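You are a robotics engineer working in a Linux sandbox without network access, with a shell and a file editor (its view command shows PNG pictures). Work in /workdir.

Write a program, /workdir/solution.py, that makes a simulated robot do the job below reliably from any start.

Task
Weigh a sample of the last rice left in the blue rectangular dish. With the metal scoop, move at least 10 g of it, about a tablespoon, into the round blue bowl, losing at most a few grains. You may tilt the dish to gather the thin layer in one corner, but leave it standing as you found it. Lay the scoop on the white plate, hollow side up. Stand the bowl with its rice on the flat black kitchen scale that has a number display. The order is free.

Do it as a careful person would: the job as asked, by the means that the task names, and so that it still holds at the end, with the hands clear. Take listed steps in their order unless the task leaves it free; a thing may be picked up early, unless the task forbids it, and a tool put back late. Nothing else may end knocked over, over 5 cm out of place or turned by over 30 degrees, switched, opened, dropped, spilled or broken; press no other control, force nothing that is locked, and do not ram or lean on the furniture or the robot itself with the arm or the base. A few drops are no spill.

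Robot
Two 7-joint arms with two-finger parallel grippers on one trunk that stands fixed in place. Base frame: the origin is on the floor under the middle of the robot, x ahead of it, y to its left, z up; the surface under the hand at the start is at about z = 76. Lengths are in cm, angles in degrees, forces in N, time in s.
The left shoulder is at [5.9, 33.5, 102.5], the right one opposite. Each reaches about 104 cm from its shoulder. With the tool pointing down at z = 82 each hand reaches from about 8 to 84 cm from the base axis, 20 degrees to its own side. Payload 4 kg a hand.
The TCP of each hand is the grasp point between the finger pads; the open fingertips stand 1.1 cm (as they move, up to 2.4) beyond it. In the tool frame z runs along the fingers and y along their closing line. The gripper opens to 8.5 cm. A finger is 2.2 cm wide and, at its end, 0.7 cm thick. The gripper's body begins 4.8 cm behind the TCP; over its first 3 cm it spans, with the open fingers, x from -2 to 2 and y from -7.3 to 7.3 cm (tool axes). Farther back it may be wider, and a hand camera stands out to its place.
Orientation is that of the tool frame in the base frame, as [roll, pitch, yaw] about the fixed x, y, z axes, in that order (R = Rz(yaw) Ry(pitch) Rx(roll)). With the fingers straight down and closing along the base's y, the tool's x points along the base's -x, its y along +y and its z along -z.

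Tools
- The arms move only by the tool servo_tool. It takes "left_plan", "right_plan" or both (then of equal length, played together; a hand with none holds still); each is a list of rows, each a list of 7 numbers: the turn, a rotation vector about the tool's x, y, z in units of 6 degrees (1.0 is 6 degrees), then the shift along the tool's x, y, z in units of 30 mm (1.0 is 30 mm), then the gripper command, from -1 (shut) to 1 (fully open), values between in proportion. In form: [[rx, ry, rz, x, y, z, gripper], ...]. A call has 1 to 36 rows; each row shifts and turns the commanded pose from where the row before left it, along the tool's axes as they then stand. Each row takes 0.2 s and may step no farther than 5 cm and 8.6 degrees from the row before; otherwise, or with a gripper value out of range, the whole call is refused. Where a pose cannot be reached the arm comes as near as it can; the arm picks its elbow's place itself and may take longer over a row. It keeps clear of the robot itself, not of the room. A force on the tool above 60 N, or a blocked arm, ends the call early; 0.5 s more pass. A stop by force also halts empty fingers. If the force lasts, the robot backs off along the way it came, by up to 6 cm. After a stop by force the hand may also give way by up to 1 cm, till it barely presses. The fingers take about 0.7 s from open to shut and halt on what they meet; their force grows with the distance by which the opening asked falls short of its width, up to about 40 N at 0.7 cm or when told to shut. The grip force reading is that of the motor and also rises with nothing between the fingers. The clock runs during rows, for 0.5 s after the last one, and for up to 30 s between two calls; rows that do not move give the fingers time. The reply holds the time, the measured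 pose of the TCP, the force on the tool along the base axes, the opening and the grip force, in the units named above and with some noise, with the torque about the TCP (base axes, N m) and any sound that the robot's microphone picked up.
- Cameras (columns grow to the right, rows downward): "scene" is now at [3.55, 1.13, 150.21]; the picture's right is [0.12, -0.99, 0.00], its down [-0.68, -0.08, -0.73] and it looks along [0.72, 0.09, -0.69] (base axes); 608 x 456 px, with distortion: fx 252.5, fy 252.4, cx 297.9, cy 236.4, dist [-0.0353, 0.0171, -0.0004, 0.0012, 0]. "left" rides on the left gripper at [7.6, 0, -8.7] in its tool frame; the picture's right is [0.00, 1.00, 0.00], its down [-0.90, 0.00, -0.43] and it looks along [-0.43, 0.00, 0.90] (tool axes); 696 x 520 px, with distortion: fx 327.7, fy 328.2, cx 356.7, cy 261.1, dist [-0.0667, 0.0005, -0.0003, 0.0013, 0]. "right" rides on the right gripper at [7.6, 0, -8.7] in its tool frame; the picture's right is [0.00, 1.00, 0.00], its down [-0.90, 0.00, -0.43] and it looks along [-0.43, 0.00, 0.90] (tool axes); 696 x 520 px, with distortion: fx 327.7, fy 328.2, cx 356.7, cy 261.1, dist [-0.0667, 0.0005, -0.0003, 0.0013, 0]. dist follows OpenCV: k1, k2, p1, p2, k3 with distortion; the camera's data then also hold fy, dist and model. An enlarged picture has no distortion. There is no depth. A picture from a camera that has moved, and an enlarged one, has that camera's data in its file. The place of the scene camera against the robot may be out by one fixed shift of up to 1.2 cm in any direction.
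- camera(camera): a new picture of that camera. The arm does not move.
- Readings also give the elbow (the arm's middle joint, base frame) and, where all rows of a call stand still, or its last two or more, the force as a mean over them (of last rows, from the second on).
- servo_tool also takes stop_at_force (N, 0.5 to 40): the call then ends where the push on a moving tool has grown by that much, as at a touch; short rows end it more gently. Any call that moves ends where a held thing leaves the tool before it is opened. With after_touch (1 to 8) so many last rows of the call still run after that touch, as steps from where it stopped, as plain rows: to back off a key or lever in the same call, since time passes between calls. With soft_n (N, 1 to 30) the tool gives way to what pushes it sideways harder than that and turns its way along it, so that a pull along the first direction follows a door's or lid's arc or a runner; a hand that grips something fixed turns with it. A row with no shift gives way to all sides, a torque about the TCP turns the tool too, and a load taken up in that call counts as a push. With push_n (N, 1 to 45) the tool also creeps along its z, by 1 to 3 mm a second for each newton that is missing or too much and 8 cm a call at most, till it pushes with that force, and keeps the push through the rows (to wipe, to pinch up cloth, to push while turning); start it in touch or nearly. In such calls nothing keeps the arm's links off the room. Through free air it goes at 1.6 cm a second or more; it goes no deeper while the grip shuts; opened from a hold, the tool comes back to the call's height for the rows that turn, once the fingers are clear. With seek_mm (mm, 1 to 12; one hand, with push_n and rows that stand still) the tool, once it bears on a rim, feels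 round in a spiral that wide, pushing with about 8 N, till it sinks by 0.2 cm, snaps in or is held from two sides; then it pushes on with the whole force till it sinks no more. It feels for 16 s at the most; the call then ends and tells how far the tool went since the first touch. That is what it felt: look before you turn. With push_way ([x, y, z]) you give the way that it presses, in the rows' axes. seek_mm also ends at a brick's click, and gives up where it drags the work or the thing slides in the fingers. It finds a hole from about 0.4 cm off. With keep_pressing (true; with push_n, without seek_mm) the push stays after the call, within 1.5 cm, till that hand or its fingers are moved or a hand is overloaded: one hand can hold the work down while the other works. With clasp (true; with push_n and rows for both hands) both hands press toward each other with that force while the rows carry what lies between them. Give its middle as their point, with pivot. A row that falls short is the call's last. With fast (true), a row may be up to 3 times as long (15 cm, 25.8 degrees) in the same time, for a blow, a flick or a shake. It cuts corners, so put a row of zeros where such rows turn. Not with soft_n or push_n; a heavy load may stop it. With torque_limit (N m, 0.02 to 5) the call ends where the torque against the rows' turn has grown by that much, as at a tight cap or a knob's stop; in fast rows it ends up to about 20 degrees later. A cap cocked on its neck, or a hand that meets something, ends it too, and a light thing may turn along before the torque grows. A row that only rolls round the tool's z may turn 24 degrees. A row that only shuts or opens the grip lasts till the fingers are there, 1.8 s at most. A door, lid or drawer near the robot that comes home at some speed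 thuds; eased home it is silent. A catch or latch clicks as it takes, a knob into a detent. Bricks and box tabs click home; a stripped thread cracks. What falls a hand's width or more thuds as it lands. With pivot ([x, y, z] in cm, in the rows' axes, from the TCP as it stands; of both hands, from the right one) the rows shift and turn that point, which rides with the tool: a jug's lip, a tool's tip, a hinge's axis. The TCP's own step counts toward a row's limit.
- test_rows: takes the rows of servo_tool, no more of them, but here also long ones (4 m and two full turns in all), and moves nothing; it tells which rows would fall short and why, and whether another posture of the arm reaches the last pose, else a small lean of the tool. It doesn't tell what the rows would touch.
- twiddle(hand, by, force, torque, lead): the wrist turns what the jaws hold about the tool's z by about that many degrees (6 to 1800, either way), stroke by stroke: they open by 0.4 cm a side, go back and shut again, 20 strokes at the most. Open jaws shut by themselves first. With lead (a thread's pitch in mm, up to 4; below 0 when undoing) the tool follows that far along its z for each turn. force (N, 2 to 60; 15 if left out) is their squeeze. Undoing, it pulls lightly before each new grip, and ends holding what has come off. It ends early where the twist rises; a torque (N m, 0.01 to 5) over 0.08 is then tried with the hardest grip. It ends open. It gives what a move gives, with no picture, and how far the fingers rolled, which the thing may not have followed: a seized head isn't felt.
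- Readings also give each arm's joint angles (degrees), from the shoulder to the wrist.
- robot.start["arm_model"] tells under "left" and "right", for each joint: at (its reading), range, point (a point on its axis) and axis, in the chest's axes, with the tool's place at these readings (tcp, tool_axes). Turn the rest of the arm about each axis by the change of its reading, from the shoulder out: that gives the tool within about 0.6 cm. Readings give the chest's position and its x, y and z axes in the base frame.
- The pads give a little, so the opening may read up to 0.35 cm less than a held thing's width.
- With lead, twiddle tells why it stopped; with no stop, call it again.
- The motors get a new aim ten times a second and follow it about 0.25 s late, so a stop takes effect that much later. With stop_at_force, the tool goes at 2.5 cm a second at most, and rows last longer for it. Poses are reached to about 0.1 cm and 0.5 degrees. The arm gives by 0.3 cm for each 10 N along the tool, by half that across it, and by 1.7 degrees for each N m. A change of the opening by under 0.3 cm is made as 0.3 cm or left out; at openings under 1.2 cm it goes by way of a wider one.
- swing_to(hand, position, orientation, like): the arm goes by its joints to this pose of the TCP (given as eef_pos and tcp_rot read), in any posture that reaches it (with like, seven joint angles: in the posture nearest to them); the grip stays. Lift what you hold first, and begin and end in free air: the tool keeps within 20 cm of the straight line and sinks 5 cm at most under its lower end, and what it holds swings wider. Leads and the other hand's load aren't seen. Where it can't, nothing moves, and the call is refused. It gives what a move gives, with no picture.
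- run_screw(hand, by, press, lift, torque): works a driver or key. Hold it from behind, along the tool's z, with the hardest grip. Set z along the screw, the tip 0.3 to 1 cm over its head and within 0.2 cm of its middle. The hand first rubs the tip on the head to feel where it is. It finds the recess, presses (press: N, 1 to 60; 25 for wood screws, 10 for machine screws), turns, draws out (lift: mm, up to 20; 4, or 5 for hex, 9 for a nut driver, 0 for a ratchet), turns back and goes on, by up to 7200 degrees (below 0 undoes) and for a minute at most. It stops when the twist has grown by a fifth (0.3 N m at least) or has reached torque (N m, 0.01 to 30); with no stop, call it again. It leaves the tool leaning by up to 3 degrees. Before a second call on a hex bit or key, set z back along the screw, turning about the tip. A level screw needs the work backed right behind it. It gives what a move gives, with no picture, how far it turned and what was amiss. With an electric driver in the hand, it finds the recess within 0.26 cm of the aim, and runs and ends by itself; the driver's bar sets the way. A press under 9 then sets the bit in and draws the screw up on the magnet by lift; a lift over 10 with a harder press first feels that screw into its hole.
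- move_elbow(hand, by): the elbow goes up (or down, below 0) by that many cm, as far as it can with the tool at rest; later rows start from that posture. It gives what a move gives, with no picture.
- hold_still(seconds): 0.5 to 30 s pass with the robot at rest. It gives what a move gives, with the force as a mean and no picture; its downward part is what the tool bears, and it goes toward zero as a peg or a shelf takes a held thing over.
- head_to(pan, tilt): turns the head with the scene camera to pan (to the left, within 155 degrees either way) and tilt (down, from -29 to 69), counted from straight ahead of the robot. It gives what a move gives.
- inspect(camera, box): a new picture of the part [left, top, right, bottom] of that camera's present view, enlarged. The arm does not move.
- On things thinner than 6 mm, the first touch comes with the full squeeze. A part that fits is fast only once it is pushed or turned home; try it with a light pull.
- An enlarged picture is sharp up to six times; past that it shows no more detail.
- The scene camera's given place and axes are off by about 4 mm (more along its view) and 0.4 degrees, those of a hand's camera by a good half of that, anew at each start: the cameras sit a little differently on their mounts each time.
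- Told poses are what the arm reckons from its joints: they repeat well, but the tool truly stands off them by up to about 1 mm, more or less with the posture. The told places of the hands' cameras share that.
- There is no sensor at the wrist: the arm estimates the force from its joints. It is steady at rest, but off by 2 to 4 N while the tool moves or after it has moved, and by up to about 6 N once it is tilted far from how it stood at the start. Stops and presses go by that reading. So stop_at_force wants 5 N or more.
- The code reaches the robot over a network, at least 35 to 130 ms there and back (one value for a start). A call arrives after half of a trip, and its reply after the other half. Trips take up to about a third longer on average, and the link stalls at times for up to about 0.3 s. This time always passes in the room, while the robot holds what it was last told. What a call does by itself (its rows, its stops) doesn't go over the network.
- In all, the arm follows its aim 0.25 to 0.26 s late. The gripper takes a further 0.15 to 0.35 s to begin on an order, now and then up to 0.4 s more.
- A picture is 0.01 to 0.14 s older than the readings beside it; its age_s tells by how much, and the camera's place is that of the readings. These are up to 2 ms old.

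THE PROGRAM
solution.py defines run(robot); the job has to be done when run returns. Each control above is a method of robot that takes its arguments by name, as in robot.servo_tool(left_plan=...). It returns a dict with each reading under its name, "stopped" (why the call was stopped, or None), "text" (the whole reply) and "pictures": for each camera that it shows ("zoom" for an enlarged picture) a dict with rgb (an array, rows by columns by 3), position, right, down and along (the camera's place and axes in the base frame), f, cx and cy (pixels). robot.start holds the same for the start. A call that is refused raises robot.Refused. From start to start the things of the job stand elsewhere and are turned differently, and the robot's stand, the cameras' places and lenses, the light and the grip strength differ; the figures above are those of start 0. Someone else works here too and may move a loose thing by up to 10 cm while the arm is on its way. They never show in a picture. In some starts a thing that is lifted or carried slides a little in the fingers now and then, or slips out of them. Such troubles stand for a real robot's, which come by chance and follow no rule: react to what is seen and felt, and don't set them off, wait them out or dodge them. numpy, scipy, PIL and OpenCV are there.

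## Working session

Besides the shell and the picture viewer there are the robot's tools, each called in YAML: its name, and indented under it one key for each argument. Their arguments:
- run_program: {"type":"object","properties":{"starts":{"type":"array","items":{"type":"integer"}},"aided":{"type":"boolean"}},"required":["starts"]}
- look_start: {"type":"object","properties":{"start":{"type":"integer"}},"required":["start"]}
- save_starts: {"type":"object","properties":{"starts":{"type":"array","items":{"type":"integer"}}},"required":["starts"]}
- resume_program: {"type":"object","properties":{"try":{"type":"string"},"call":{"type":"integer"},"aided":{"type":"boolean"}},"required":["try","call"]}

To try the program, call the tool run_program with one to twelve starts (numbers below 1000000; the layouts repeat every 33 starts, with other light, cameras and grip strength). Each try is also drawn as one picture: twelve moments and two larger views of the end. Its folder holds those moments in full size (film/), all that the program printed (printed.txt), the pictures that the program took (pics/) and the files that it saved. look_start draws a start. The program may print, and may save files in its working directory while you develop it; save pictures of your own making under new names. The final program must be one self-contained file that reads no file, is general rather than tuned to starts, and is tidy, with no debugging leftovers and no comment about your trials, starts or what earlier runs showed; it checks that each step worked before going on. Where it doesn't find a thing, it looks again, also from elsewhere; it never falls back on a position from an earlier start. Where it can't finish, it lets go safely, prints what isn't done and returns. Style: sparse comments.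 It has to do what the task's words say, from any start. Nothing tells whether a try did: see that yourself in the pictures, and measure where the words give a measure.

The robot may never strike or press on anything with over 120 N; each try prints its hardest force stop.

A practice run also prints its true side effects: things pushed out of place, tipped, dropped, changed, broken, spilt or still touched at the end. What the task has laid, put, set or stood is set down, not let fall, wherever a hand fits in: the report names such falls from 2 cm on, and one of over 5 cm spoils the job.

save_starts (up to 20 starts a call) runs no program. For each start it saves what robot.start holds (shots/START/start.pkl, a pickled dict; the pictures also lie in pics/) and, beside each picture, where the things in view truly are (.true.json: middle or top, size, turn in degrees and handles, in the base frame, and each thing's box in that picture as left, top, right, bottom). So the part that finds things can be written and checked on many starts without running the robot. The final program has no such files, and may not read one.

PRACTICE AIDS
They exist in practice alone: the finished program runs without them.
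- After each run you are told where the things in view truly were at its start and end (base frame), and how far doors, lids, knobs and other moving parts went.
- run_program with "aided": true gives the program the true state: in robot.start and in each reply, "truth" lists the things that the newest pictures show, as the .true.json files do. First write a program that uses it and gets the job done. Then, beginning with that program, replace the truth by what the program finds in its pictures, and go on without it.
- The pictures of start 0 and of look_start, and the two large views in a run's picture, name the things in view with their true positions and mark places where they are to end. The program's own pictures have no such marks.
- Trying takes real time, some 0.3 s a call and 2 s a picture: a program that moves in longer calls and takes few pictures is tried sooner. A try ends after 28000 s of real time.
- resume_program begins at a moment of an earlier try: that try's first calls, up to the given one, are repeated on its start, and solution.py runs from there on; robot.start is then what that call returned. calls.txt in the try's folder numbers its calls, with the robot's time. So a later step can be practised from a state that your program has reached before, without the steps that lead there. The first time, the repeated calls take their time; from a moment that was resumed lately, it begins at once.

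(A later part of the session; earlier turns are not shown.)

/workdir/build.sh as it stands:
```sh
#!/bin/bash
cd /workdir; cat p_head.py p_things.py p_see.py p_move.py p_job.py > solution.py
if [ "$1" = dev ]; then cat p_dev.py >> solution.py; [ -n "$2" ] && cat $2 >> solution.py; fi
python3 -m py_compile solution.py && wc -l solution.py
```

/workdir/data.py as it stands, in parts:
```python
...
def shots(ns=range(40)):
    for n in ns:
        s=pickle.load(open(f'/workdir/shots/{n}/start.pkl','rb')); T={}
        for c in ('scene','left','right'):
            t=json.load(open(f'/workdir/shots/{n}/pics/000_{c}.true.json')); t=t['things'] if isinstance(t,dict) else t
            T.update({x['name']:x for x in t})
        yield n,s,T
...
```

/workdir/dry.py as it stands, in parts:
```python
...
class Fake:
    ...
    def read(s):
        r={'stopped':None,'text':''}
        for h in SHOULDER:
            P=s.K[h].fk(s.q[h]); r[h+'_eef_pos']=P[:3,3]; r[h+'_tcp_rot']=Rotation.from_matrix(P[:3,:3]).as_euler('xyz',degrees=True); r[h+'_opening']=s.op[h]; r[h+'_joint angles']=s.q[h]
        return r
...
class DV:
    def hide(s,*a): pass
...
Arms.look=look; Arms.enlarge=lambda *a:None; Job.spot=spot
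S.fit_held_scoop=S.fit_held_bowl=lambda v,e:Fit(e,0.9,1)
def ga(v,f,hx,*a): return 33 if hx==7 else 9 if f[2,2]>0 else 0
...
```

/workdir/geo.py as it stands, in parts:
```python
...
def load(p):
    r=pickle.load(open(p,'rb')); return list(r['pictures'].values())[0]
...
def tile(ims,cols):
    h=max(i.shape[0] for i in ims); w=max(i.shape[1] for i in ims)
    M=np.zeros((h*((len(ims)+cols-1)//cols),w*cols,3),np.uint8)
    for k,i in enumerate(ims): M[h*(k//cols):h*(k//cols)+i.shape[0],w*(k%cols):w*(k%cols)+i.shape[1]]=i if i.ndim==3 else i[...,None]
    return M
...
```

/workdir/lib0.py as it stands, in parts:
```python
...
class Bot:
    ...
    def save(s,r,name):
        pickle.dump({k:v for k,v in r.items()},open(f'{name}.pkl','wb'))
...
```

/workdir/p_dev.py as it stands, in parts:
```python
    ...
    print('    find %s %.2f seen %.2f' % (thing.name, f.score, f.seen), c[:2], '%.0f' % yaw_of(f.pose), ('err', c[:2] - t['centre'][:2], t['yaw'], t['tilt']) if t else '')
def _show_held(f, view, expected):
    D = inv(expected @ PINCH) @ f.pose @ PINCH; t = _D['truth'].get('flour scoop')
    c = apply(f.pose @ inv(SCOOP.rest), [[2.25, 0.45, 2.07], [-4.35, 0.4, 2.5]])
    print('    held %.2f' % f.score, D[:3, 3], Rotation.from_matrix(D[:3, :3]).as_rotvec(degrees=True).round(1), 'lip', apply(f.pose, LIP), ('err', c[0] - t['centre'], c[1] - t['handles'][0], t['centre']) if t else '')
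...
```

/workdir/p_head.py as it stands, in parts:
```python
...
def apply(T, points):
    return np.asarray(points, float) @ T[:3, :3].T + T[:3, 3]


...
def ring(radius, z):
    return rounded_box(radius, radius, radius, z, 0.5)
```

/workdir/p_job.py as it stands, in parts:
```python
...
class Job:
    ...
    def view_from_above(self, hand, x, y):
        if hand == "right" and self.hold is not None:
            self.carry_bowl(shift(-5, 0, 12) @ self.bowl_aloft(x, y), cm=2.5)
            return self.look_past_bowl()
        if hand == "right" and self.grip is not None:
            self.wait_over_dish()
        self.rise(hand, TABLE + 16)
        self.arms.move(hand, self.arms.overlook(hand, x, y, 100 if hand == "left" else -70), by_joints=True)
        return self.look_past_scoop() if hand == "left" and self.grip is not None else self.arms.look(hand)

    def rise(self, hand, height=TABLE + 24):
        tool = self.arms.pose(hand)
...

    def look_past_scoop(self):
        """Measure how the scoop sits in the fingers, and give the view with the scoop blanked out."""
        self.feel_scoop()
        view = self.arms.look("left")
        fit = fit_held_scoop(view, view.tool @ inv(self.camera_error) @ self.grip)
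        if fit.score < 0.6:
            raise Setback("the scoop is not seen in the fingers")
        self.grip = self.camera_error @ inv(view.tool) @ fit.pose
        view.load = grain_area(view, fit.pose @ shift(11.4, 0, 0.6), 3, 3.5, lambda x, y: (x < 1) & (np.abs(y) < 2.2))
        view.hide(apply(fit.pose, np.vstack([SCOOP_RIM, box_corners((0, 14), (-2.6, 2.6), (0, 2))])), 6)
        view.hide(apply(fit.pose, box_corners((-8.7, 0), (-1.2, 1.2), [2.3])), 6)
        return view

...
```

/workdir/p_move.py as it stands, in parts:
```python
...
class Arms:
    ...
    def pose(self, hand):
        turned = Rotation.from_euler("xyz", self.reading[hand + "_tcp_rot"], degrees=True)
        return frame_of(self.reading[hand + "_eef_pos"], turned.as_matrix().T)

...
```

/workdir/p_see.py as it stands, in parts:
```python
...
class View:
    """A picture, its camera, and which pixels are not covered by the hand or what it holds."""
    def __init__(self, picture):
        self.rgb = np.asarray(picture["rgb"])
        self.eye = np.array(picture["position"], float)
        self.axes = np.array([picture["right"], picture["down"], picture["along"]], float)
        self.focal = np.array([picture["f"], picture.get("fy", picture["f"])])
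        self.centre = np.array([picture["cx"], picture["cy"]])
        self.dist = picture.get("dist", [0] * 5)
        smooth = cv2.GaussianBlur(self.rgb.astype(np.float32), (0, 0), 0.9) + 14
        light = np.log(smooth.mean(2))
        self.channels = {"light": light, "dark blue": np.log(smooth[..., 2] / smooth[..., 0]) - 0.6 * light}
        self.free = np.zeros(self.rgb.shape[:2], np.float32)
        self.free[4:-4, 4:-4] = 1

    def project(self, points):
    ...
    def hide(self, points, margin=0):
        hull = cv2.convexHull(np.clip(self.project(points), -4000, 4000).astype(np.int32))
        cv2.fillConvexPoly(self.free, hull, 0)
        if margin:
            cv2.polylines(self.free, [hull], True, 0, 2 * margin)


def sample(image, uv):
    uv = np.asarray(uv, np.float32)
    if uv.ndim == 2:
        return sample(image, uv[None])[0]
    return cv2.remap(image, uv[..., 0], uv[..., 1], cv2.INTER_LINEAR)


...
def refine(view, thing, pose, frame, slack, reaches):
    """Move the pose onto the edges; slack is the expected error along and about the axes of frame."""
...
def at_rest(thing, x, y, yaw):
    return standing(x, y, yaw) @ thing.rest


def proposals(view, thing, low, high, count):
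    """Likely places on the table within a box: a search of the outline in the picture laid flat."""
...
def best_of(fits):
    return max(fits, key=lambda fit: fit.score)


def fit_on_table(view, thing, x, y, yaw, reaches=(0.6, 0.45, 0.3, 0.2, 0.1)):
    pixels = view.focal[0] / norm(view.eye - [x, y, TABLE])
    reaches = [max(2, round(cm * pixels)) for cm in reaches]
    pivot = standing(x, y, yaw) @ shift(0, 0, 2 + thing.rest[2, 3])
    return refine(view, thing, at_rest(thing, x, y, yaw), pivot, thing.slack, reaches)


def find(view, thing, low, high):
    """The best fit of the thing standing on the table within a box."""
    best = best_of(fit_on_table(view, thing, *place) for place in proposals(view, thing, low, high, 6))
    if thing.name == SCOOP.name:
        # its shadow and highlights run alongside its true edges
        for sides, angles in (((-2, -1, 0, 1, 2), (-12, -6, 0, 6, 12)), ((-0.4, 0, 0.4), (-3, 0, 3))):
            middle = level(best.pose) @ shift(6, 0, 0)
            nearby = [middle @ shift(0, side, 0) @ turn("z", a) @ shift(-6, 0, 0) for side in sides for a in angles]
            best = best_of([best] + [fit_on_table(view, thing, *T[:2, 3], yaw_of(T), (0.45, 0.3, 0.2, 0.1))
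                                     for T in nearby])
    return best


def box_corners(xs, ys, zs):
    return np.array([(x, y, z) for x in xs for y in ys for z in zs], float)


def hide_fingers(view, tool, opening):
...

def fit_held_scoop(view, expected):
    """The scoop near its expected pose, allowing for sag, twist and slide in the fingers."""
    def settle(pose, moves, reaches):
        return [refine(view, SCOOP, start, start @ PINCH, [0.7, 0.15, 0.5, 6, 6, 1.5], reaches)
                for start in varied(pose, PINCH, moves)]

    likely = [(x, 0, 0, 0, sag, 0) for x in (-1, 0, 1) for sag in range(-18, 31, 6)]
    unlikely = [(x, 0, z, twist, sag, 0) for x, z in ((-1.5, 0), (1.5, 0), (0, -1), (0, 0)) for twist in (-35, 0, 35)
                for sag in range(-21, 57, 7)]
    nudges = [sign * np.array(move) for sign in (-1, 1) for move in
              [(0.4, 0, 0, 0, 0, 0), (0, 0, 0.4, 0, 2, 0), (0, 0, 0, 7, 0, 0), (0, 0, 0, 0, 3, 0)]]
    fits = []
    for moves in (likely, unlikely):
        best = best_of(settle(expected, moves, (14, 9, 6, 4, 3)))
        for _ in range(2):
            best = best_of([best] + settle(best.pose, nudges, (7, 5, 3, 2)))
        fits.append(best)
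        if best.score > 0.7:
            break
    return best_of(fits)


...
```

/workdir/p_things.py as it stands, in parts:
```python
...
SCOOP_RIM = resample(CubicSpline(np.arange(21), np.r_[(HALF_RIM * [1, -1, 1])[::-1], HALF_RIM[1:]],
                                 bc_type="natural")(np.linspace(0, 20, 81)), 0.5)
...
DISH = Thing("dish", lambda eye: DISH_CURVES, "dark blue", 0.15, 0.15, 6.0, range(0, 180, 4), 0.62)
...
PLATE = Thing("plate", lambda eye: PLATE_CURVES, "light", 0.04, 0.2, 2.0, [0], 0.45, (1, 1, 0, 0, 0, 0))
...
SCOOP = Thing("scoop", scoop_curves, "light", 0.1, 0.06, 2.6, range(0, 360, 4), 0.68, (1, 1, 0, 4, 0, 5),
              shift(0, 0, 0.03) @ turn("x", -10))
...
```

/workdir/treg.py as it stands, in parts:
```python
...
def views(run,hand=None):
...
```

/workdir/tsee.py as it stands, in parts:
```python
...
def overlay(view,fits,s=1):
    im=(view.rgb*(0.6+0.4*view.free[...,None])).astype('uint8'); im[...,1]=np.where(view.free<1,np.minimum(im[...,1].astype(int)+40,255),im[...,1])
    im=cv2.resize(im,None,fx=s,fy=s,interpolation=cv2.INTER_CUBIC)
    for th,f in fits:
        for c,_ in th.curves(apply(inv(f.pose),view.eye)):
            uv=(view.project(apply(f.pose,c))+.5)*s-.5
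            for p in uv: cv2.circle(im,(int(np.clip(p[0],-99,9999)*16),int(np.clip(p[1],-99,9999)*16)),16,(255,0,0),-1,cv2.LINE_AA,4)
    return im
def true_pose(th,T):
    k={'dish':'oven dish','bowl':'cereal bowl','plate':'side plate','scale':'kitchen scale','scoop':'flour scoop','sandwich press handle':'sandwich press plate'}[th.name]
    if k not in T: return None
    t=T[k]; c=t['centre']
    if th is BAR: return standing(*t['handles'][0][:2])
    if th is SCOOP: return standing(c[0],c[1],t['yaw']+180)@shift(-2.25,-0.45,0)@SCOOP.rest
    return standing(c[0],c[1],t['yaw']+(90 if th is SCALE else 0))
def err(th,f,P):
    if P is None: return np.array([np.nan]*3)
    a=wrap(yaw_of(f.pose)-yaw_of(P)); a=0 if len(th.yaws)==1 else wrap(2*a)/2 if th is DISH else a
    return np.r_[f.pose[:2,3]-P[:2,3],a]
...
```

```bash
cd /workdir && python3 - <<'EOF'
def sub(fn, a, b, n=1):
    s=open(fn).read(); assert s.count(a)==n, (fn, a[:60], s.count(a)); open(fn,'w').write(s.replace(a,b))
sub('p_see.py', '''def fit_held_scoop(view, expected):
    """The scoop near its expected pose, allowing for sag, twist and slide in the fingers."""''', '''def fit_held_scoop(view, expected, margin):
    """The scoop at its expected pose, or sagged, twisted or slid in the fingers if that scores a margin better."""''')
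sub('p_see.py', '''    fits = []
    for moves in (likely, unlikely):
        best = best_of(settle(expected, moves, (14, 9, 6, 4, 3)))
        for _ in range(2):
            best = best_of([best] + settle(best.pose, nudges, (7, 5, 3, 2)))
        fits.append(best)
        if best.score > 0.7:
            break
    return best_of(fits)
''', '''    same, = settle(expected, [np.zeros(6)], (5, 3, 2))
    fits = [same._replace(score=same.score + margin * (same.score > 0.6))]
    for moves, good in ((likely, 0.88), (unlikely, 0.7)):
        if best_of(fits).score < good:
            best = best_of(settle(expected, moves, (14, 9, 6, 4, 3)))
            for _ in range(2):
                best = best_of([best] + settle(best.pose, nudges, (7, 5, 3, 2)))
            fits.append(best)
    return best_of(fits)
''')
sub('p_job.py', "self.look_past_scoop()\n        tool = self.arms.pose(\"left\")\n        seen", "self.look_past_scoop(margin=0)\n        tool = self.arms.pose(\"left\")\n        seen")
sub('p_job.py', "def look_past_scoop(self):", "def look_past_scoop(self, margin=0.13):")
sub('p_job.py', "@ inv(self.camera_error) @ self.grip)", "@ inv(self.camera_error) @ self.grip, margin)")
sub('p_dev.py', "def _show_held(f, view, expected):", "def _show_held(f, view, expected, margin):")
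sub('dry.py', "lambda v,e:Fit", "lambda v,e,*a:Fit")
sub('p_see.py', '''    return refine(view, thing, at_rest(thing, x, y, yaw), pivot, thing.slack, reaches)
''', '''    fit = refine(view, thing, at_rest(thing, x, y, yaw), pivot, thing.slack, reaches)
    return fit._replace(score=fit.score * plainness(view, fit.pose)) if thing is PLATE else fit


def plainness(view, plate):
    """Falls from 1 to 0 as dark or coloured things show within the plate's rim."""
    uv = view.project(apply(plate, np.vstack([ring(radius, 1.5) for radius in (2, 4, 6, 8)])))
    light = sample(view.channels["light"], uv)[sample(view.free, uv) > 0.99]
    return np.clip(1.3 - 3 * np.mean(light < np.percentile(light, 90) - 0.45), 0, 1) if len(light) else 1
''')
sub('p_see.py', '''        if margin:
            cv2.polylines(self.free, [hull], True, 0, 2 * margin)
''', '''        if margin:
            cv2.polylines(self.free, [hull], True, 0, 2 * margin)

    def hide_glare(self):
        glare = (cv2.blur(self.rgb.min(2), (3, 3)) > 247).astype(np.uint8)
        self.free[cv2.erode(glare, np.ones((9, 9))) > 0] = 0
''')
EOF
cat > t2.py <<'EOF'
from treg import *
from thand import GRIP
def outline_block(thing, pose):
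    rim = np.vstack([curve for curve, _ in thing.curves(None)])
    return apply(pose, np.vstack([rim, rim * [0.6, 0.6, 0]]))
def allviews():
    for run in ('012','014','016'):
        for v in views(run,'left'):
            if run=='014' and 32<v.n<190: continue
            v.tag=run+'/%d'%v.n; yield v
    for n,s,T in shots():
        v=View(s['pictures']['left']); v.tool=rpose(s,'left'); v.op=8.5; hide_fingers(v,v.tool,8.5); v.T=T; v.tag='s%d'%n; yield v
ims=[]; known={}
for v in allviews():
    known.update(v.T); T=known
    if v.op<2.3:
        P=fit_held_scoop(v,v.tool@GRIP,0).pose; v.hide(apply(P, np.vstack([SCOOP_RIM, box_corners((0, 14), (-2.6, 2.6), (0, 2))])), 6); v.hide(apply(P, box_corners((-8.7, 0), (-1.2, 1.2), [2.3])), 6)
    elif v.tag in('014/196','014/198','016/75','012/41','012/44'):
        v.hide(apply(true_pose(SCOOP,T),box_corners((-8.7,0,13.4),(-3.8,3.8),(0.8,3))),4)
    v.hide(outline_block(DISH,true_pose(DISH,T)),2); P=true_pose(PLATE,T)
    box=(44, v.eye[1] - 48), (88, v.eye[1] + 48)
    f0=find(v,PLATE,*box); v.hide_glare(); f=find(v,PLATE,*box)
    t=fit_on_table(v,PLATE,*P[:2,3],0) if P is not None else f
    wrong=[g for g in (fit_on_table(v,PLATE,*p) for p in proposals(v,PLATE,*box,6)) if P is None or norm(g.pose[:2,3]-P[:2,3])>2]
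    print('%-8s noglare %.2f %4.1f | glare %.2f seen %.2f err %4.1f | true %.2f seen %.2f plain %.2f | wrong %.2f'%(v.tag,f0.score,norm(err(PLATE,f0,P)),f.score,f.seen,norm(err(PLATE,f,P)),t.score,t.seen,plainness(v,t.pose),max([g.score for g in wrong]+[0])))
EOF
python3 t2.py | awk '$13>0.1 || $18>0.35'
```

```text
012/2    noglare 0.85  0.3 | glare 0.85 seen 1.00 err  0.3 | true 0.86 seen 1.00 plain 1.00 | wrong 0.51
012/5    noglare 0.49 43.7 | glare 0.49 seen 0.86 err 43.7 | true 0.00 seen 0.00 plain 1.00 | wrong 0.49
012/8    noglare 0.27 41.3 | glare 0.27 seen 0.32 err 41.3 | true 0.00 seen 0.00 plain 1.00 | wrong 0.27
012/11   noglare 0.41 47.1 | glare 0.41 seen 1.00 err 47.1 | true 0.00 seen 0.00 plain 1.00 | wrong 0.41
012/14   noglare 0.59 81.9 | glare 0.59 seen 0.39 err 81.9 | true 0.00 seen 0.00 plain 1.00 | wrong 0.59
012/16   noglare 0.46 75.9 | glare 0.46 seen 0.58 err 75.9 | true 0.00 seen 0.00 plain 1.00 | wrong 0.46
012/19   noglare 0.50 79.1 | glare 0.50 seen 0.39 err 79.1 | true 0.00 seen 0.00 plain 1.00 | wrong 0.50
012/21   noglare 0.38 43.7 | glare 0.38 seen 0.91 err 43.7 | true 0.00 seen 0.00 plain 1.00 | wrong 0.38
012/24   noglare 0.44 81.5 | glare 0.44 seen 0.36 err 81.5 | true 0.00 seen 0.00 plain 1.00 | wrong 0.44
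012/26   noglare 0.54 84.9 | glare 0.54 seen 0.59 err 84.9 | true 0.00 seen 0.00 plain 1.00 | wrong 0.54
012/28   noglare 0.42 100.1 | glare 0.42 seen 0.87 err 100.1 | true 0.00 seen 0.00 plain 1.00 | wrong 0.42
012/31   noglare 0.27 78.4 | glare 0.27 seen 0.56 err 78.4 | true 0.00 seen 0.00 plain 1.00 | wrong 0.27
012/36   noglare 0.68  0.1 | glare 0.68 seen 0.35 err  0.1 | true 0.68 seen 0.35 plain 1.00 | wrong 0.63
012/41   noglare 0.59 41.2 | glare 0.59 seen 1.00 err 41.2 | true 0.46 seen 0.37 plain 0.66 | wrong 0.59
014/2    noglare 0.79  0.2 | glare 0.79 seen 1.00 err  0.2 | true 0.79 seen 1.00 plain 1.00 | wrong 0.45
014/5    noglare 0.63  0.2 | glare 0.63 seen 0.30 err  0.2 | true 0.63 seen 0.30 plain 1.00 | wrong 0.22
014/9    noglare 0.77  0.2 | glare 0.77 seen 0.46 err  0.2 | true 0.77 seen 0.46 plain 1.00 | wrong 0.00
014/12   noglare 0.62  0.2 | glare 0.62 seen 0.32 err  0.2 | true 0.62 seen 0.32 plain 1.00 | wrong 0.28
014/17   noglare 0.68  0.2 | glare 0.68 seen 0.42 err  0.2 | true 0.68 seen 0.42 plain 1.00 | wrong 0.18
014/19   noglare 0.50 38.4 | glare 0.50 seen 1.00 err 38.4 | true 0.39 seen 0.14 plain 1.00 | wrong 0.50
014/22   noglare 0.40 12.2 | glare 0.40 seen 0.26 err 12.2 | true 0.30 seen 0.10 plain 1.00 | wrong 0.40
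014/25   noglare 0.46 40.6 | glare 0.46 seen 0.54 err 40.6 | true 0.00 seen 0.00 plain 1.00 | wrong 0.46
014/29   noglare 0.36 87.9 | glare 0.36 seen 0.34 err 87.9 | true 0.00 seen 0.00 plain 1.00 | wrong 0.36
014/31   noglare 0.00 68.3 | glare 0.00 seen 0.28 err 68.3 | true 0.00 seen 0.00 plain 1.00 | wrong 0.00
014/191  noglare 0.55 39.9 | glare 0.55 seen 1.00 err 39.9 | true 0.50 seen 0.39 plain 0.70 | wrong 0.55
014/196  noglare 0.54 40.7 | glare 0.54 seen 1.00 err 40.7 | true 0.49 seen 0.58 plain 0.65 | wrong 0.54
014/198  noglare 0.80  0.3 | glare 0.80 seen 0.83 err  0.3 | true 0.80 seen 0.82 plain 1.00 | wrong 0.51
016/3    noglare 0.55  0.2 | glare 0.77 seen 0.62 err  0.2 | true 0.77 seen 0.62 plain 1.00 | wrong 0.55
016/6    noglare 0.40 37.8 | glare 0.40 seen 0.45 err 37.8 | true 0.30 seen 0.10 plain 1.00 | wrong 0.40
016/17   noglare 0.70  0.2 | glare 0.70 seen 0.38 err  0.2 | true 0.70 seen 0.38 plain 1.00 | wrong 0.53
016/20   noglare 0.64  0.2 | glare 0.64 seen 0.30 err  0.2 | true 0.64 seen 0.30 plain 1.00 | wrong 0.17
016/23   noglare 0.38 38.3 | glare 0.38 seen 0.94 err 38.3 | true 0.00 seen 0.00 plain 1.00 | wrong 0.38
016/27   noglare 0.48 76.4 | glare 0.48 seen 0.38 err 76.4 | true 0.00 seen 0.00 plain 1.00 | wrong 0.48
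016/29   noglare 0.44 91.4 | glare 0.44 seen 0.35 err 91.4 | true 0.00 seen 0.00 plain 1.00 | wrong 0.44
016/33   noglare 0.00 96.0 | glare 0.00 seen 0.00 err 96.0 | true 0.00 seen 0.00 plain 1.00 | wrong 0.00
016/36   noglare 0.39 38.5 | glare 0.39 seen 0.91 err 38.5 | true 0.00 seen 0.00 plain 1.00 | wrong 0.39
016/38   noglare 0.35 39.3 | glare 0.35 seen 0.84 err 39.3 | true 0.00 seen 0.00 plain 1.00 | wrong 0.35
016/40   noglare 0.54  0.3 | glare 0.54 seen 0.22 err  0.3 | true 0.54 seen 0.22 plain 1.00 | wrong 0.43
016/42   noglare 0.58 38.2 | glare 0.58 seen 0.62 err 38.2 | true 0.00 seen 0.00 plain 1.00 | wrong 0.58
016/44   noglare 0.54 29.6 | glare 0.54 seen 0.63 err 29.6 | true 0.00 seen 0.00 plain 1.00 | wrong 0.54
016/46   noglare 0.41 38.9 | glare 0.41 seen 0.98 err 38.9 | true 0.00 seen 0.00 plain 1.00 | wrong 0.41
016/50   noglare 0.36 74.0 | glare 0.36 seen 0.37 err 74.0 | true 0.00 seen 0.00 plain 1.00 | wrong 0.36
016/52   noglare 0.11 93.1 | glare 0.11 seen 0.42 err 93.1 | true 0.00 seen 0.00 plain 1.00 | wrong 0.11
016/56   noglare 0.54 84.2 | glare 0.54 seen 0.58 err 84.2 | true 0.00 seen 0.00 plain 1.00 | wrong 0.54
016/62   noglare 0.30 35.7 | glare 0.30 seen 0.34 err 35.7 | true 0.00 seen 0.00 plain 1.00 | wrong 0.30
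016/65   noglare 0.43 21.7 | glare 0.43 seen 0.19 err 21.7 | true 0.00 seen 0.00 plain 1.00 | wrong 0.43
016/67   noglare 0.66  0.2 | glare 0.65 seen 0.35 err  0.1 | true 0.66 seen 0.35 plain 1.00 | wrong 0.61
016/69   noglare 0.69  0.2 | glare 0.69 seen 0.36 err  0.2 | true 0.70 seen 0.37 plain 1.00 | wrong 0.52
016/75   noglare 0.70  0.3 | glare 0.71 seen 0.72 err  0.3 | true 0.70 seen 0.70 plain 1.00 | wrong 0.60
s0       noglare 0.69  0.4 | glare 0.69 seen 0.82 err  0.4 | true 0.68 seen 0.82 plain 1.00 | wrong 0.53
s1       noglare 0.56 73.6 | glare 0.71 seen 0.58 err  0.2 | true 0.71 seen 0.58 plain 1.00 | wrong 0.56
s2       noglare 0.64  0.5 | glare 0.64 seen 0.81 err  0.5 | true 0.64 seen 0.80 plain 1.00 | wrong 0.44
s3       noglare 0.62  0.4 | glare 0.62 seen 0.82 err  0.4 | true 0.62 seen 0.82 plain 1.00 | wrong 0.41
s4       noglare 0.81  0.0 | glare 0.81 seen 0.52 err  0.0 | true 0.81 seen 0.52 plain 1.00 | wrong 0.41
s5       noglare 0.83  0.2 | glare 0.83 seen 1.00 err  0.2 | true 0.80 seen 1.00 plain 1.00 | wrong 0.48
s6       noglare 0.73  0.3 | glare 0.73 seen 0.66 err  0.3 | true 0.72 seen 0.66 plain 1.00 | wrong 0.47
s7       noglare 0.87  0.3 | glare 0.87 seen 1.00 err  0.3 | true 0.87 seen 1.00 plain 1.00 | wrong 0.32
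s8       noglare 0.67  0.4 | glare 0.83 seen 0.70 err  0.3 | true 0.83 seen 0.69 plain 1.00 | wrong 0.52
s9       noglare 0.65  0.1 | glare 0.65 seen 0.76 err  0.1 | true 0.65 seen 0.76 plain 1.00 | wrong 0.49
s10      noglare 0.57  0.5 | glare 0.57 seen 0.79 err  0.5 | true 0.57 seen 0.79 plain 1.00 | wrong 0.42
s11      noglare 0.67  0.4 | glare 0.68 seen 0.98 err  0.2 | true 0.67 seen 1.00 plain 1.00 | wrong 0.49
s12      noglare 0.74  0.4 | glare 0.74 seen 0.87 err  0.4 | true 0.74 seen 0.87 plain 1.00 | wrong 0.49
s13      noglare 0.86  0.3 | glare 0.86 seen 0.77 err  0.3 | true 0.85 seen 0.78 plain 1.00 | wrong 0.61
s14      noglare 0.59 33.8 | glare 0.69 seen 0.50 err  0.6 | true 0.69 seen 0.50 plain 1.00 | wrong 0.59
s15      noglare 0.81  0.2 | glare 0.81 seen 0.54 err  0.2 | true 0.81 seen 0.54 plain 1.00 | wrong 0.49
s16      noglare 0.64  0.6 | glare 0.64 seen 0.80 err  0.6 | true 0.63 seen 0.80 plain 1.00 | wrong 0.43
s17      noglare 0.41  0.3 | glare 0.41 seen 0.53 err  0.3 | true 0.41 seen 0.53 plain 1.00 | wrong 0.41
s18      noglare 0.77  0.2 | glare 0.77 seen 1.00 err  0.2 | true 0.78 seen 1.00 plain 1.00 | wrong 0.51
s19      noglare 0.82  0.2 | glare 0.82 seen 0.69 err  0.2 | true 0.82 seen 0.69 plain 1.00 | wrong 0.51
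s20      noglare 0.60  0.2 | glare 0.60 seen 0.72 err  0.2 | true 0.60 seen 0.72 plain 1.00 | wrong 0.55
s21      noglare 0.78  0.6 | glare 0.78 seen 0.81 err  0.6 | true 0.78 seen 0.81 plain 1.00 | wrong 0.41
s22      noglare 0.81  0.4 | glare 0.81 seen 0.90 err  0.4 | true 0.81 seen 0.89 plain 1.00 | wrong 0.50
s23      noglare 0.83  0.3 | glare 0.83 seen 0.59 err  0.3 | true 0.83 seen 0.60 plain 1.00 | wrong 0.54
s24      noglare 0.82  0.2 | glare 0.82 seen 0.54 err  0.2 | true 0.82 seen 0.54 plain 1.00 | wrong 0.21
s25      noglare 0.91  0.5 | glare 0.91 seen 1.00 err  0.5 | true 0.90 seen 0.99 plain 1.00 | wrong 0.37
s26      noglare 0.70  0.3 | glare 0.70 seen 0.64 err  0.3 | true 0.70 seen 0.64 plain 1.00 | wrong 0.49
s27      noglare 0.80  0.1 | glare 0.80 seen 0.68 err  0.1 | true 0.80 seen 0.68 plain 1.00 | wrong 0.62
s28      noglare 0.89  0.1 | glare 0.89 seen 0.82 err  0.1 | true 0.88 seen 0.82 plain 1.00 | wrong 0.47
s29      noglare 0.87  0.4 | glare 0.87 seen 0.75 err  0.4 | true 0.87 seen 0.75 plain 1.00 | wrong 0.54
s30      noglare 0.73  0.4 | glare 0.73 seen 0.63 err  0.4 | true 0.72 seen 0.63 plain 1.00 | wrong 0.70
s31      noglare 0.82  0.5 | glare 0.82 seen 0.59 err  0.5 | true 0.82 seen 0.59 plain 1.00 | wrong 0.47
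s32      noglare 0.70  0.2 | glare 0.70 seen 0.91 err  0.2 | true 0.70 seen 0.94 plain 1.00 | wrong 0.16
s33      noglare 0.76  0.2 | glare 0.76 seen 1.00 err  0.2 | true 0.76 seen 1.00 plain 1.00 | wrong 0.60
s34      noglare 0.84  0.3 | glare 0.84 seen 0.80 err  0.3 | true 0.84 seen 0.80 plain 1.00 | wrong 0.60
s35      noglare 0.81  1.0 | glare 0.81 seen 0.79 err  1.0 | true 0.78 seen 0.80 plain 1.00 | wrong 0.41
s36      noglare 0.77  0.3 | glare 0.77 seen 0.74 err  0.3 | true 0.77 seen 0.74 plain 1.00 | wrong 0.56
s37      noglare 0.51 34.8 | glare 0.51 seen 0.70 err 34.8 | true 0.42 seen 0.34 plain 1.00 | wrong 0.51
s38      noglare 0.90  0.3 | glare 0.90 seen 0.70 err  0.3 | true 0.90 seen 0.70 plain 1.00 | wrong 0.49
s39      noglare 0.71  0.1 | glare 0.71 seen 0.70 err  0.1 | true 0.71 seen 0.70 plain 1.00 | wrong 0.45
```

```bash
cd /workdir && cat >> t2.py <<'EOF'
    if v.tag in '012/2 012/41 014/191 016/3 016/75 016/42 s30 s27 s17 s37 s13 s33'.split():
        im=overlay(v,[(PLATE,best_of(wrong))]); cv2.putText(im,v.tag,(5,25),0,0.9,(255,0,0),2); ims.append(im)
save('v/a.png',cv2.resize(tile(ims,4),None,fx=.66,fy=.66,interpolation=cv2.INTER_AREA))
EOF
python3 t2.py > /dev/null
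```

```text
(no output)
```

View /workdir/v/a.png

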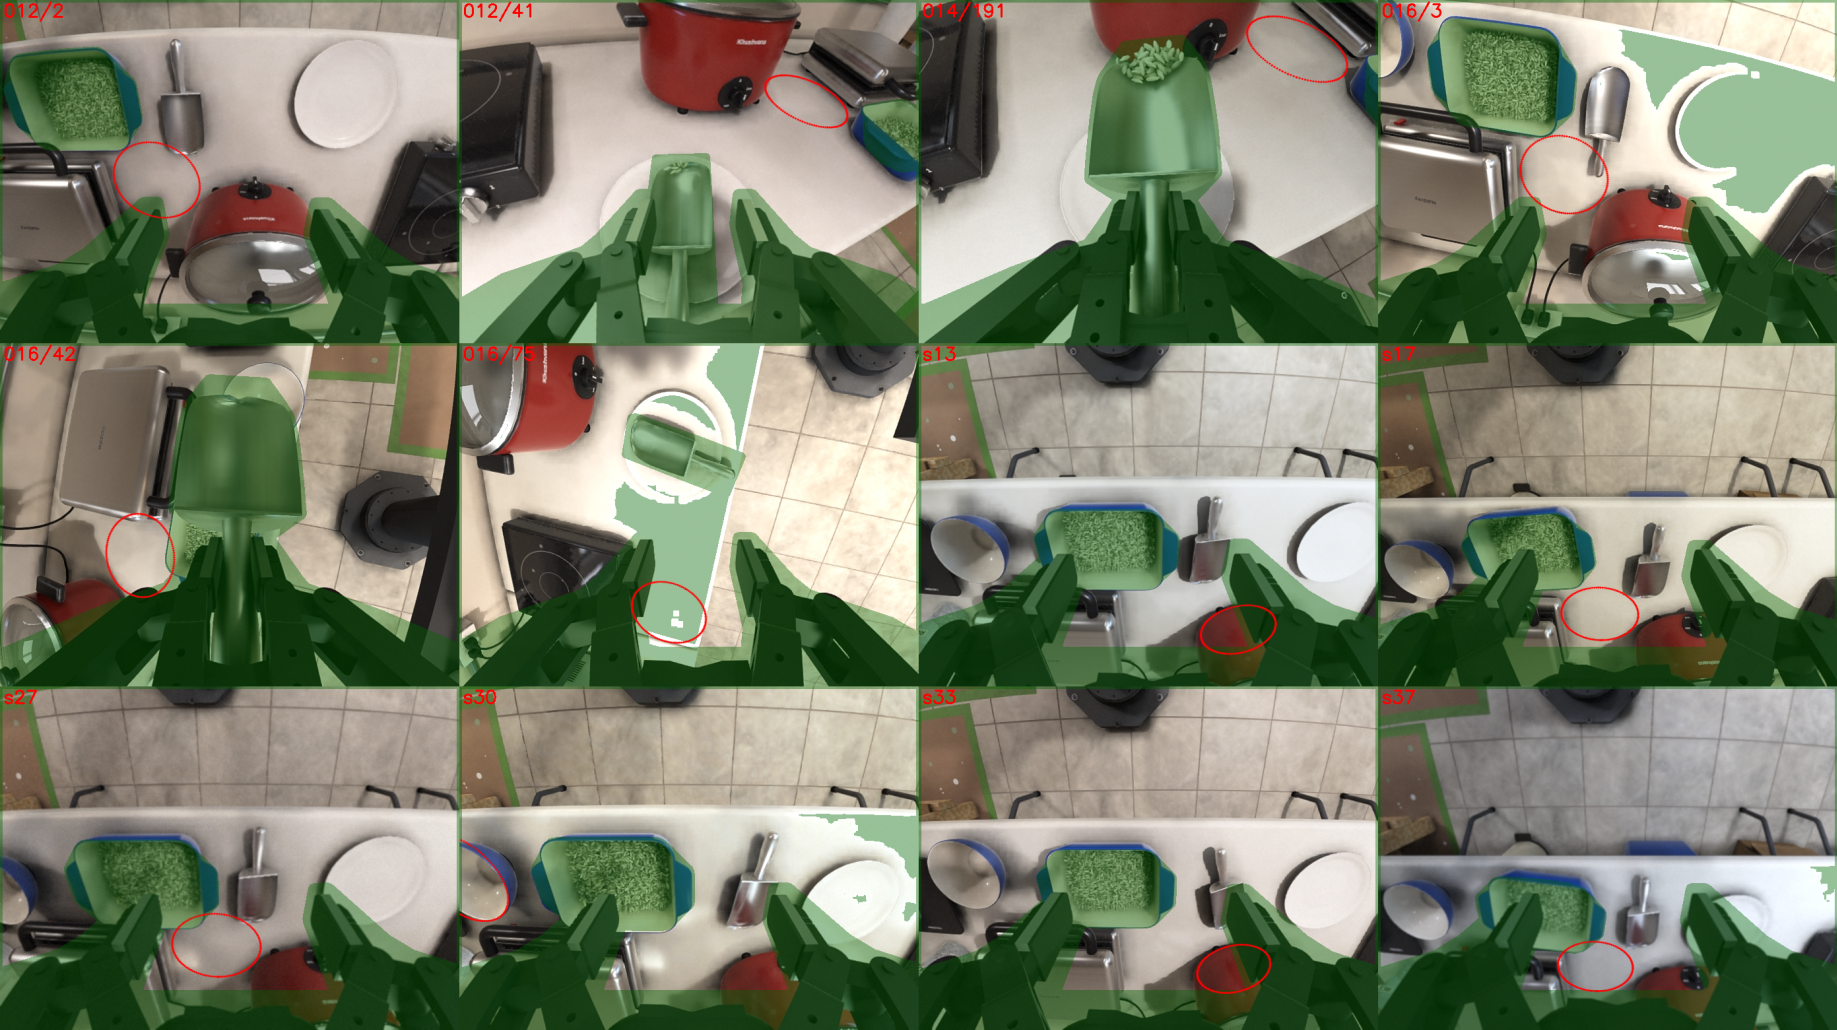

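```bash
cd /workdir && python3 - <<'EOF'
def sub(fn, a, b, n=1):
    s=open(fn).read(); assert s.count(a)==n, (fn, a[:60], s.count(a)); open(fn,'w').write(s.replace(a,b))
s=open('p_see.py').read()
a=s.index('def plainness'); b=s.index('def find(')
s=s[:a]+'''def plainness(view, plate):
    """Falls from 1 to 0 as more of the plate's middle and of the table round it is not white."""
    white = np.percentile(view.channels["white"][::4, ::4], 90)
    shares = []
    for points in (np.vstack([ring(radius, 1.5) for radius in (4, 6, 8)]), ring(13, 0)):
        values = sample(view.channels["white"], view.project(apply(plate, points)))
        seen = sample(view.free, view.project(apply(plate, points))) > 0.99
        shares.append(np.count_nonzero(seen & (values < white - 0.7)) / (0.7 * seen.sum() + 0.3 * len(seen)))
    return np.clip(1.6 - 2 * max(shares), 0, 1)


'''+s[b:]
open('p_see.py','w').write(s)
sub('p_see.py','''        self.channels = {"light": light, "dark blue": np.log(smooth[..., 2] / smooth[..., 0]) - 0.6 * light}
''','''        self.channels = {"light": light, "crisp": light - cv2.GaussianBlur(light, (0, 0), 3.5),
                         "white": np.log(smooth.min(2)),
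                         "dark blue": np.log(smooth[..., 2] / smooth[..., 0]) - 0.6 * light}
''')
s=open('t2.py').read()
s=s[:s.index("    f0=find")]+'''    v.hide_glare(); v.P=P; v.box=box; out.append(v)
pickle.dump([(v.tag,v.__dict__) for v in out],open('v/plates.pkl','wb'))
'''
s=s.replace("ims=[]; known={}","out=[]; known={}").replace("fit_held_scoop(v,v.tool@GRIP,0).pose; v.hide(","fit_held_scoop(v,v.tool@GRIP,0).pose; v.hide(")
open('t2.py','w').write(s)
EOF
python3 t2.py; cat > t3.py <<'EOF'
from treg import *
V=[]
for tag,d in pickle.load(open('v/plates.pkl','rb')):
    v=View.__new__(View); v.__dict__=d; V.append(v)
for ch,con in (('light',0.04),('crisp',0.025),('crisp',0.015)):
    PLATE=PLATE._replace(channel=ch,contrast=con); tr=[];wr=[]
    for v in V:
        fs=[fit_on_table(v,PLATE,*p) for p in proposals(v,PLATE,*v.box,6)]
        good=[g for g in fs if v.P is not None and norm(g.pose[:2,3]-v.P[:2,3])<1.3]; bad=[g for g in fs if v.P is None or norm(g.pose[:2,3]-v.P[:2,3])>2.5]
        t=fit_on_table(v,PLATE,*v.P[:2,3],0)
        if t.seen>0.3: tr.append((round(max([g.score for g in good]+[0]),2),v.tag,round(t.seen,2),round(float(plainness(v,t.pose)),2)))
        if bad: b=best_of(bad); wr.append((round(b.score,2),v.tag,round(norm(b.pose[:2,3]-v.P[:2,3]))))
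    print(ch,con,'\n true',str(sorted(tr)[:12]).replace('np.float64',''),'median',np.median([t[0] for t in tr]),'\n wrong',str(sorted(wr)[::-1][:12]).replace('np.float64',''))
EOF
python3 t3.py
```

```text
light 0.04 
 true [((0.41), 's17', (0.53), 1.0), ((0.43), 's37', (0.34), 1.0), ((0.57), 's10', (0.79), 1.0), ((0.6), 's20', (0.72), 1.0), ((0.62), '014/12', (0.32), 1.0), ((0.62), 's3', (0.82), 1.0), ((0.64), '016/20', (0.3), 1.0), ((0.64), 's16', (0.8), 1.0), ((0.64), 's2', (0.8), 1.0), ((0.65), '016/67', (0.35), 1.0), ((0.65), 's9', (0.76), 1.0), ((0.68), '012/36', (0.35), 1.0)] median 0.745 
 wrong [((0.71), 's30', 78), ((0.64), '012/14', 82), ((0.63), '012/36', 40), ((0.62), 's37', 74), ((0.62), 's27', 35), ((0.61), 's13', 32), ((0.61), '016/75', 38), ((0.61), '016/67', 32), ((0.61), '012/24', 82), ((0.6), 's36', 74), ((0.6), 's34', 75), ((0.6), 's33', 30)]
crisp 0.025 
 true [((0.53), 's37', (0.34), 1.0), ((0.58), 's10', (0.79), 1.0), ((0.63), '014/12', (0.33), 1.0), ((0.63), '016/67', (0.35), 1.0), ((0.63), 's2', (0.8), 1.0), ((0.64), '016/20', (0.3), 1.0), ((0.66), 's3', (0.82), 1.0), ((0.67), '014/17', (0.42), 1.0), ((0.67), '016/69', (0.37), 1.0), ((0.68), '012/36', (0.35), 1.0), ((0.68), 's11', (1.0), 1.0), ((0.69), '014/191', (0.39), 1.0)] median 0.805 
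 wrong [((0.72), 's23', 3), ((0.71), 's31', 3), ((0.68), 's30', 78), ((0.67), 's13', 80), ((0.67), '016/3', 3), ((0.66), 's14', 3), ((0.66), '014/9', 3), ((0.65), 's17', 43), ((0.64), 's24', 3), ((0.64), 's11', 74), ((0.64), '016/56', 91), ((0.64), '012/31', 100)]
crisp 0.015 
 true [((0.57), 's37', (0.34), 1.0), ((0.62), 's10', (0.79), 1.0), ((0.63), '016/67', (0.35), 1.0), ((0.64), '016/20', (0.3), 1.0), ((0.66), '014/12', (0.33), 1.0), ((0.67), '016/69', (0.36), 1.0), ((0.67), 's2', (0.8), 1.0), ((0.68), '012/36', (0.35), 1.0), ((0.7), '012/41', (0.37), 1.0), ((0.71), '014/191', (0.39), 1.0), ((0.71), '016/17', (0.38), 1.0), ((0.71), 's11', (1.0), 1.0)] median 0.825 
 wrong [((0.72), 's23', 3), ((0.71), 's31', 3), ((0.69), 's30', 78), ((0.69), '016/3', 3), ((0.68), 's14', 3), ((0.68), '012/31', 100), ((0.67), '014/9', 3), ((0.66), 's24', 3), ((0.66), 's20', 35), ((0.65), 's13', 80), ((0.65), 's11', 74), ((0.65), '016/56', 91)]
```

```bash
cd /workdir && sed -i "s/v.hide(outline_block(DISH,true_pose(DISH,T)),2);/[v.hide(outline_block(th,true_pose(th,T)),2) for th in (DISH,BOWL,SCALE)];/" t2.py && python3 t2.py && cat > t3.py <<'EOF'
from treg import *
V=[]
for tag,d in pickle.load(open('v/plates.pkl','rb')):
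    v=View.__new__(View); v.__dict__=d; V.append(v)
for ch,con in eval(sys.argv[1]):
    PLATE=PLATE._replace(channel=ch,contrast=con); tr=[];wr=[]
    for v in V:
        fs=[fit_on_table(v,PLATE,*p) for p in proposals(v,PLATE,*v.box,6)]
        good=[g for g in fs if norm(g.pose[:2,3]-v.P[:2,3])<1.3]; bad=[g for g in fs if norm(g.pose[:2,3]-v.P[:2,3])>5]
        t=fit_on_table(v,PLATE,*v.P[:2,3],0)
        if t.seen>0.3: tr.append((round(max([g.score for g in good]+[0]),2),v.tag,round(t.seen,2),round(float(plainness(v,t.pose)),2),round(norm(best_of(fs).pose[:2,3]-v.P[:2,3]),1)))
        if bad: b=best_of(bad); wr.append((round(b.score,2),v.tag,round(norm(b.pose[:2,3]-v.P[:2,3])),round(float(plainness(v,b.pose)),2),v,b))
    wr.sort(key=lambda w:-w[0])
    print(ch,con,'\n true',str(sorted(tr)[:8]).replace('np.float64',''),'median',np.median([t[0] for t in tr]),'worst err',sorted([t[4] for t in tr])[-4:],'\n wrong',str([w[:4] for w in wr[:12]]).replace('np.float64',''))
ims=[]
for w in wr[:12]:
    im=overlay(w[4],[(PLATE,w[5])]); cv2.putText(im,'%s %.2f'%(w[1],w[0]),(5,25),0,0.9,(255,0,0),2); ims.append(im)
save('v/a.png',cv2.resize(tile(ims,4),None,fx=.6,fy=.6,interpolation=cv2.INTER_AREA))
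EOF
python3 t3.py "[('crisp',0.025)]"
```

```text
crisp 0.025 
 true [((0.53), 's37', (0.34), 1.0, (0.4)), ((0.58), 's10', (0.79), 1.0, (33.5)), ((0.63), '014/12', (0.33), 1.0, (0.2)), ((0.63), '016/67', (0.35), 1.0, (0.2)), ((0.63), 's2', (0.8), 1.0, (0.6)), ((0.64), '016/20', (0.3), 1.0, (0.2)), ((0.66), 's3', (0.82), 1.0, (0.4)), ((0.67), '014/17', (0.42), 1.0, (0.2))] median 0.805 worst err [np.float64(0.6), np.float64(0.7), np.float64(1.0), np.float64(33.5)] 
 wrong [((0.65), 's17', 43, 1.0), ((0.63), 's18', 40, 1.0), ((0.63), 's20', 35, 1.0), ((0.62), 's12', 71, 0.15), ((0.62), 's33', 43, 1.0), ((0.62), 's36', 40, 1.0), ((0.61), '016/17', 30, 0.0), ((0.61), 's8', 76, 0.05), ((0.61), 's34', 73, 0.21), ((0.6), '012/19', 80, 0.65), ((0.6), 's1', 72, 0.28), ((0.6), 's10', 33, 0.0)]
```

View /workdir/v/a.png

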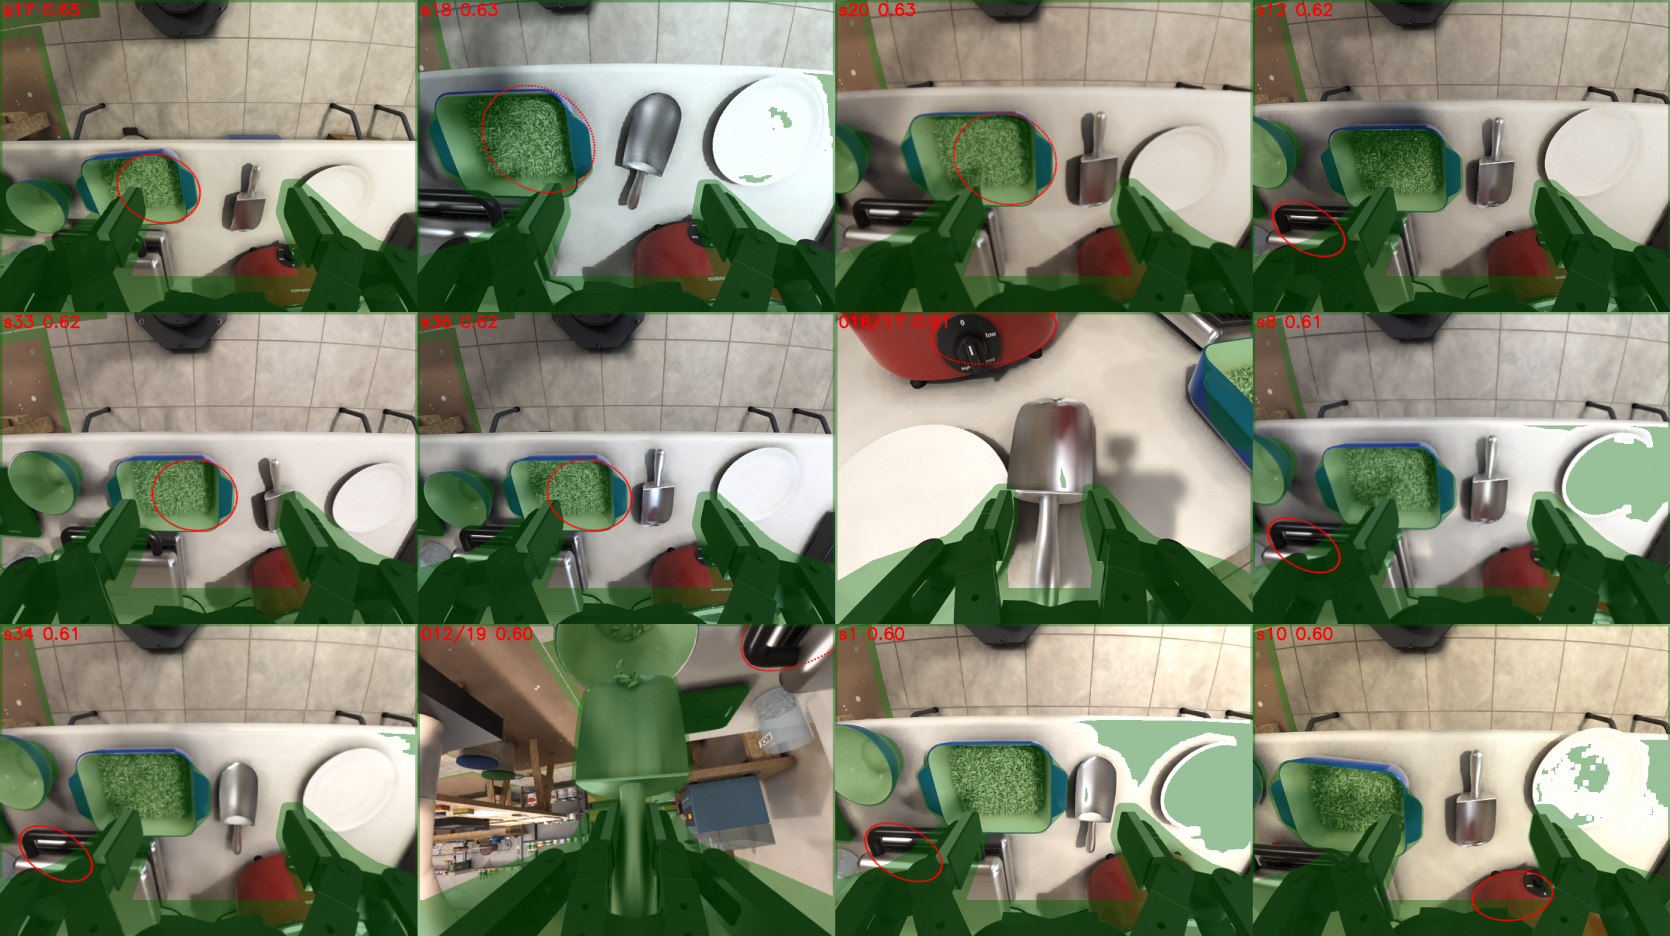

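```bash
cd /workdir && sed -i 's/if thing is PLATE else fit/if thing.name == PLATE.name else fit/' p_see.py && sed -i "s/for th in (DISH,BOWL,SCALE)\]/for th in ()]/" t2.py && python3 t2.py && python3 t3.py "[('light',0.04),('crisp',0.015),('crisp',0.025)]"
```

```text
light 0.04 
 true [(0, 's37', (0.34), 1.0, (41.9)), ((0.41), 's17', (0.53), 1.0, (76.5)), ((0.57), 's10', (0.79), 1.0, (0.5)), ((0.6), 's20', (0.72), 1.0, (0.2)), ((0.62), '014/12', (0.32), 1.0, (0.2)), ((0.62), 's3', (0.82), 1.0, (0.4)), ((0.64), '016/20', (0.3), 1.0, (0.2)), ((0.64), 's16', (0.8), 1.0, (0.6))] median 0.745 worst err [np.float64(0.6), np.float64(1.0), np.float64(41.9), np.float64(76.5)] 
 wrong [((0.64), '012/14', 82, 1.0), ((0.61), '012/24', 82, 1.0), ((0.61), '016/33', 95, 1.0), ((0.61), '016/67', 32, 1.0), ((0.6), '016/75', 41, 1.0), ((0.6), 's37', 42, 1.0), ((0.57), '016/56', 85, 1.0), ((0.54), '012/26', 85, 1.0), ((0.53), 's26', 37, 0.98), ((0.52), '016/6', 41, 0.95), ((0.52), '016/42', 40, 1.0), ((0.52), 's29', 46, 1.0)]
crisp 0.015 
 true [((0.57), 's37', (0.34), 1.0, (38.6)), ((0.62), 's10', (0.79), 1.0, (0.5)), ((0.63), '016/67', (0.35), 1.0, (0.2)), ((0.64), '016/20', (0.3), 1.0, (0.2)), ((0.66), '014/12', (0.33), 1.0, (0.2)), ((0.67), '016/69', (0.36), 1.0, (0.3)), ((0.67), 's2', (0.8), 1.0, (0.7)), ((0.68), '012/36', (0.35), 1.0, (0.1))] median 0.825 worst err [np.float64(0.7), np.float64(0.7), np.float64(1.0), np.float64(38.6)] 
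 wrong [((0.65), 's20', 35, 0.84), ((0.64), 's17', 43, 0.87), ((0.64), 's37', 39, 1.0), ((0.63), 's2', 59, 1.0), ((0.61), '012/31', 86, 1.0), ((0.6), '012/14', 82, 1.0), ((0.58), '016/27', 76, 1.0), ((0.57), '012/26', 85, 1.0), ((0.57), 's33', 45, 1.0), ((0.57), 's36', 40, 0.89), ((0.56), 's5', 56, 0.96), ((0.56), 's24', 46, 0.85)]
crisp 0.025 
 true [((0.53), 's37', (0.34), 1.0, (38.6)), ((0.58), 's10', (0.79), 1.0, (0.5)), ((0.63), '014/12', (0.33), 1.0, (0.2)), ((0.63), '016/67', (0.35), 1.0, (0.2)), ((0.63), 's2', (0.8), 1.0, (0.7)), ((0.64), '016/20', (0.3), 1.0, (0.2)), ((0.66), 's3', (0.82), 1.0, (0.4)), ((0.67), '014/17', (0.42), 1.0, (0.2))] median 0.805 worst err [np.float64(0.7), np.float64(0.7), np.float64(1.0), np.float64(38.6)] 
 wrong [((0.7), 's20', 36, 1.0), ((0.64), 's17', 43, 0.86), ((0.64), 's37', 39, 1.0), ((0.61), 's2', 59, 1.0), ((0.6), '012/14', 82, 1.0), ((0.57), '012/31', 86, 1.0), ((0.57), '016/27', 76, 1.0), ((0.57), 's24', 46, 0.88), ((0.57), 's36', 41, 1.0), ((0.56), '012/26', 85, 0.98), ((0.56), 's33', 43, 0.95), ((0.55), 's5', 57, 0.96)]
```

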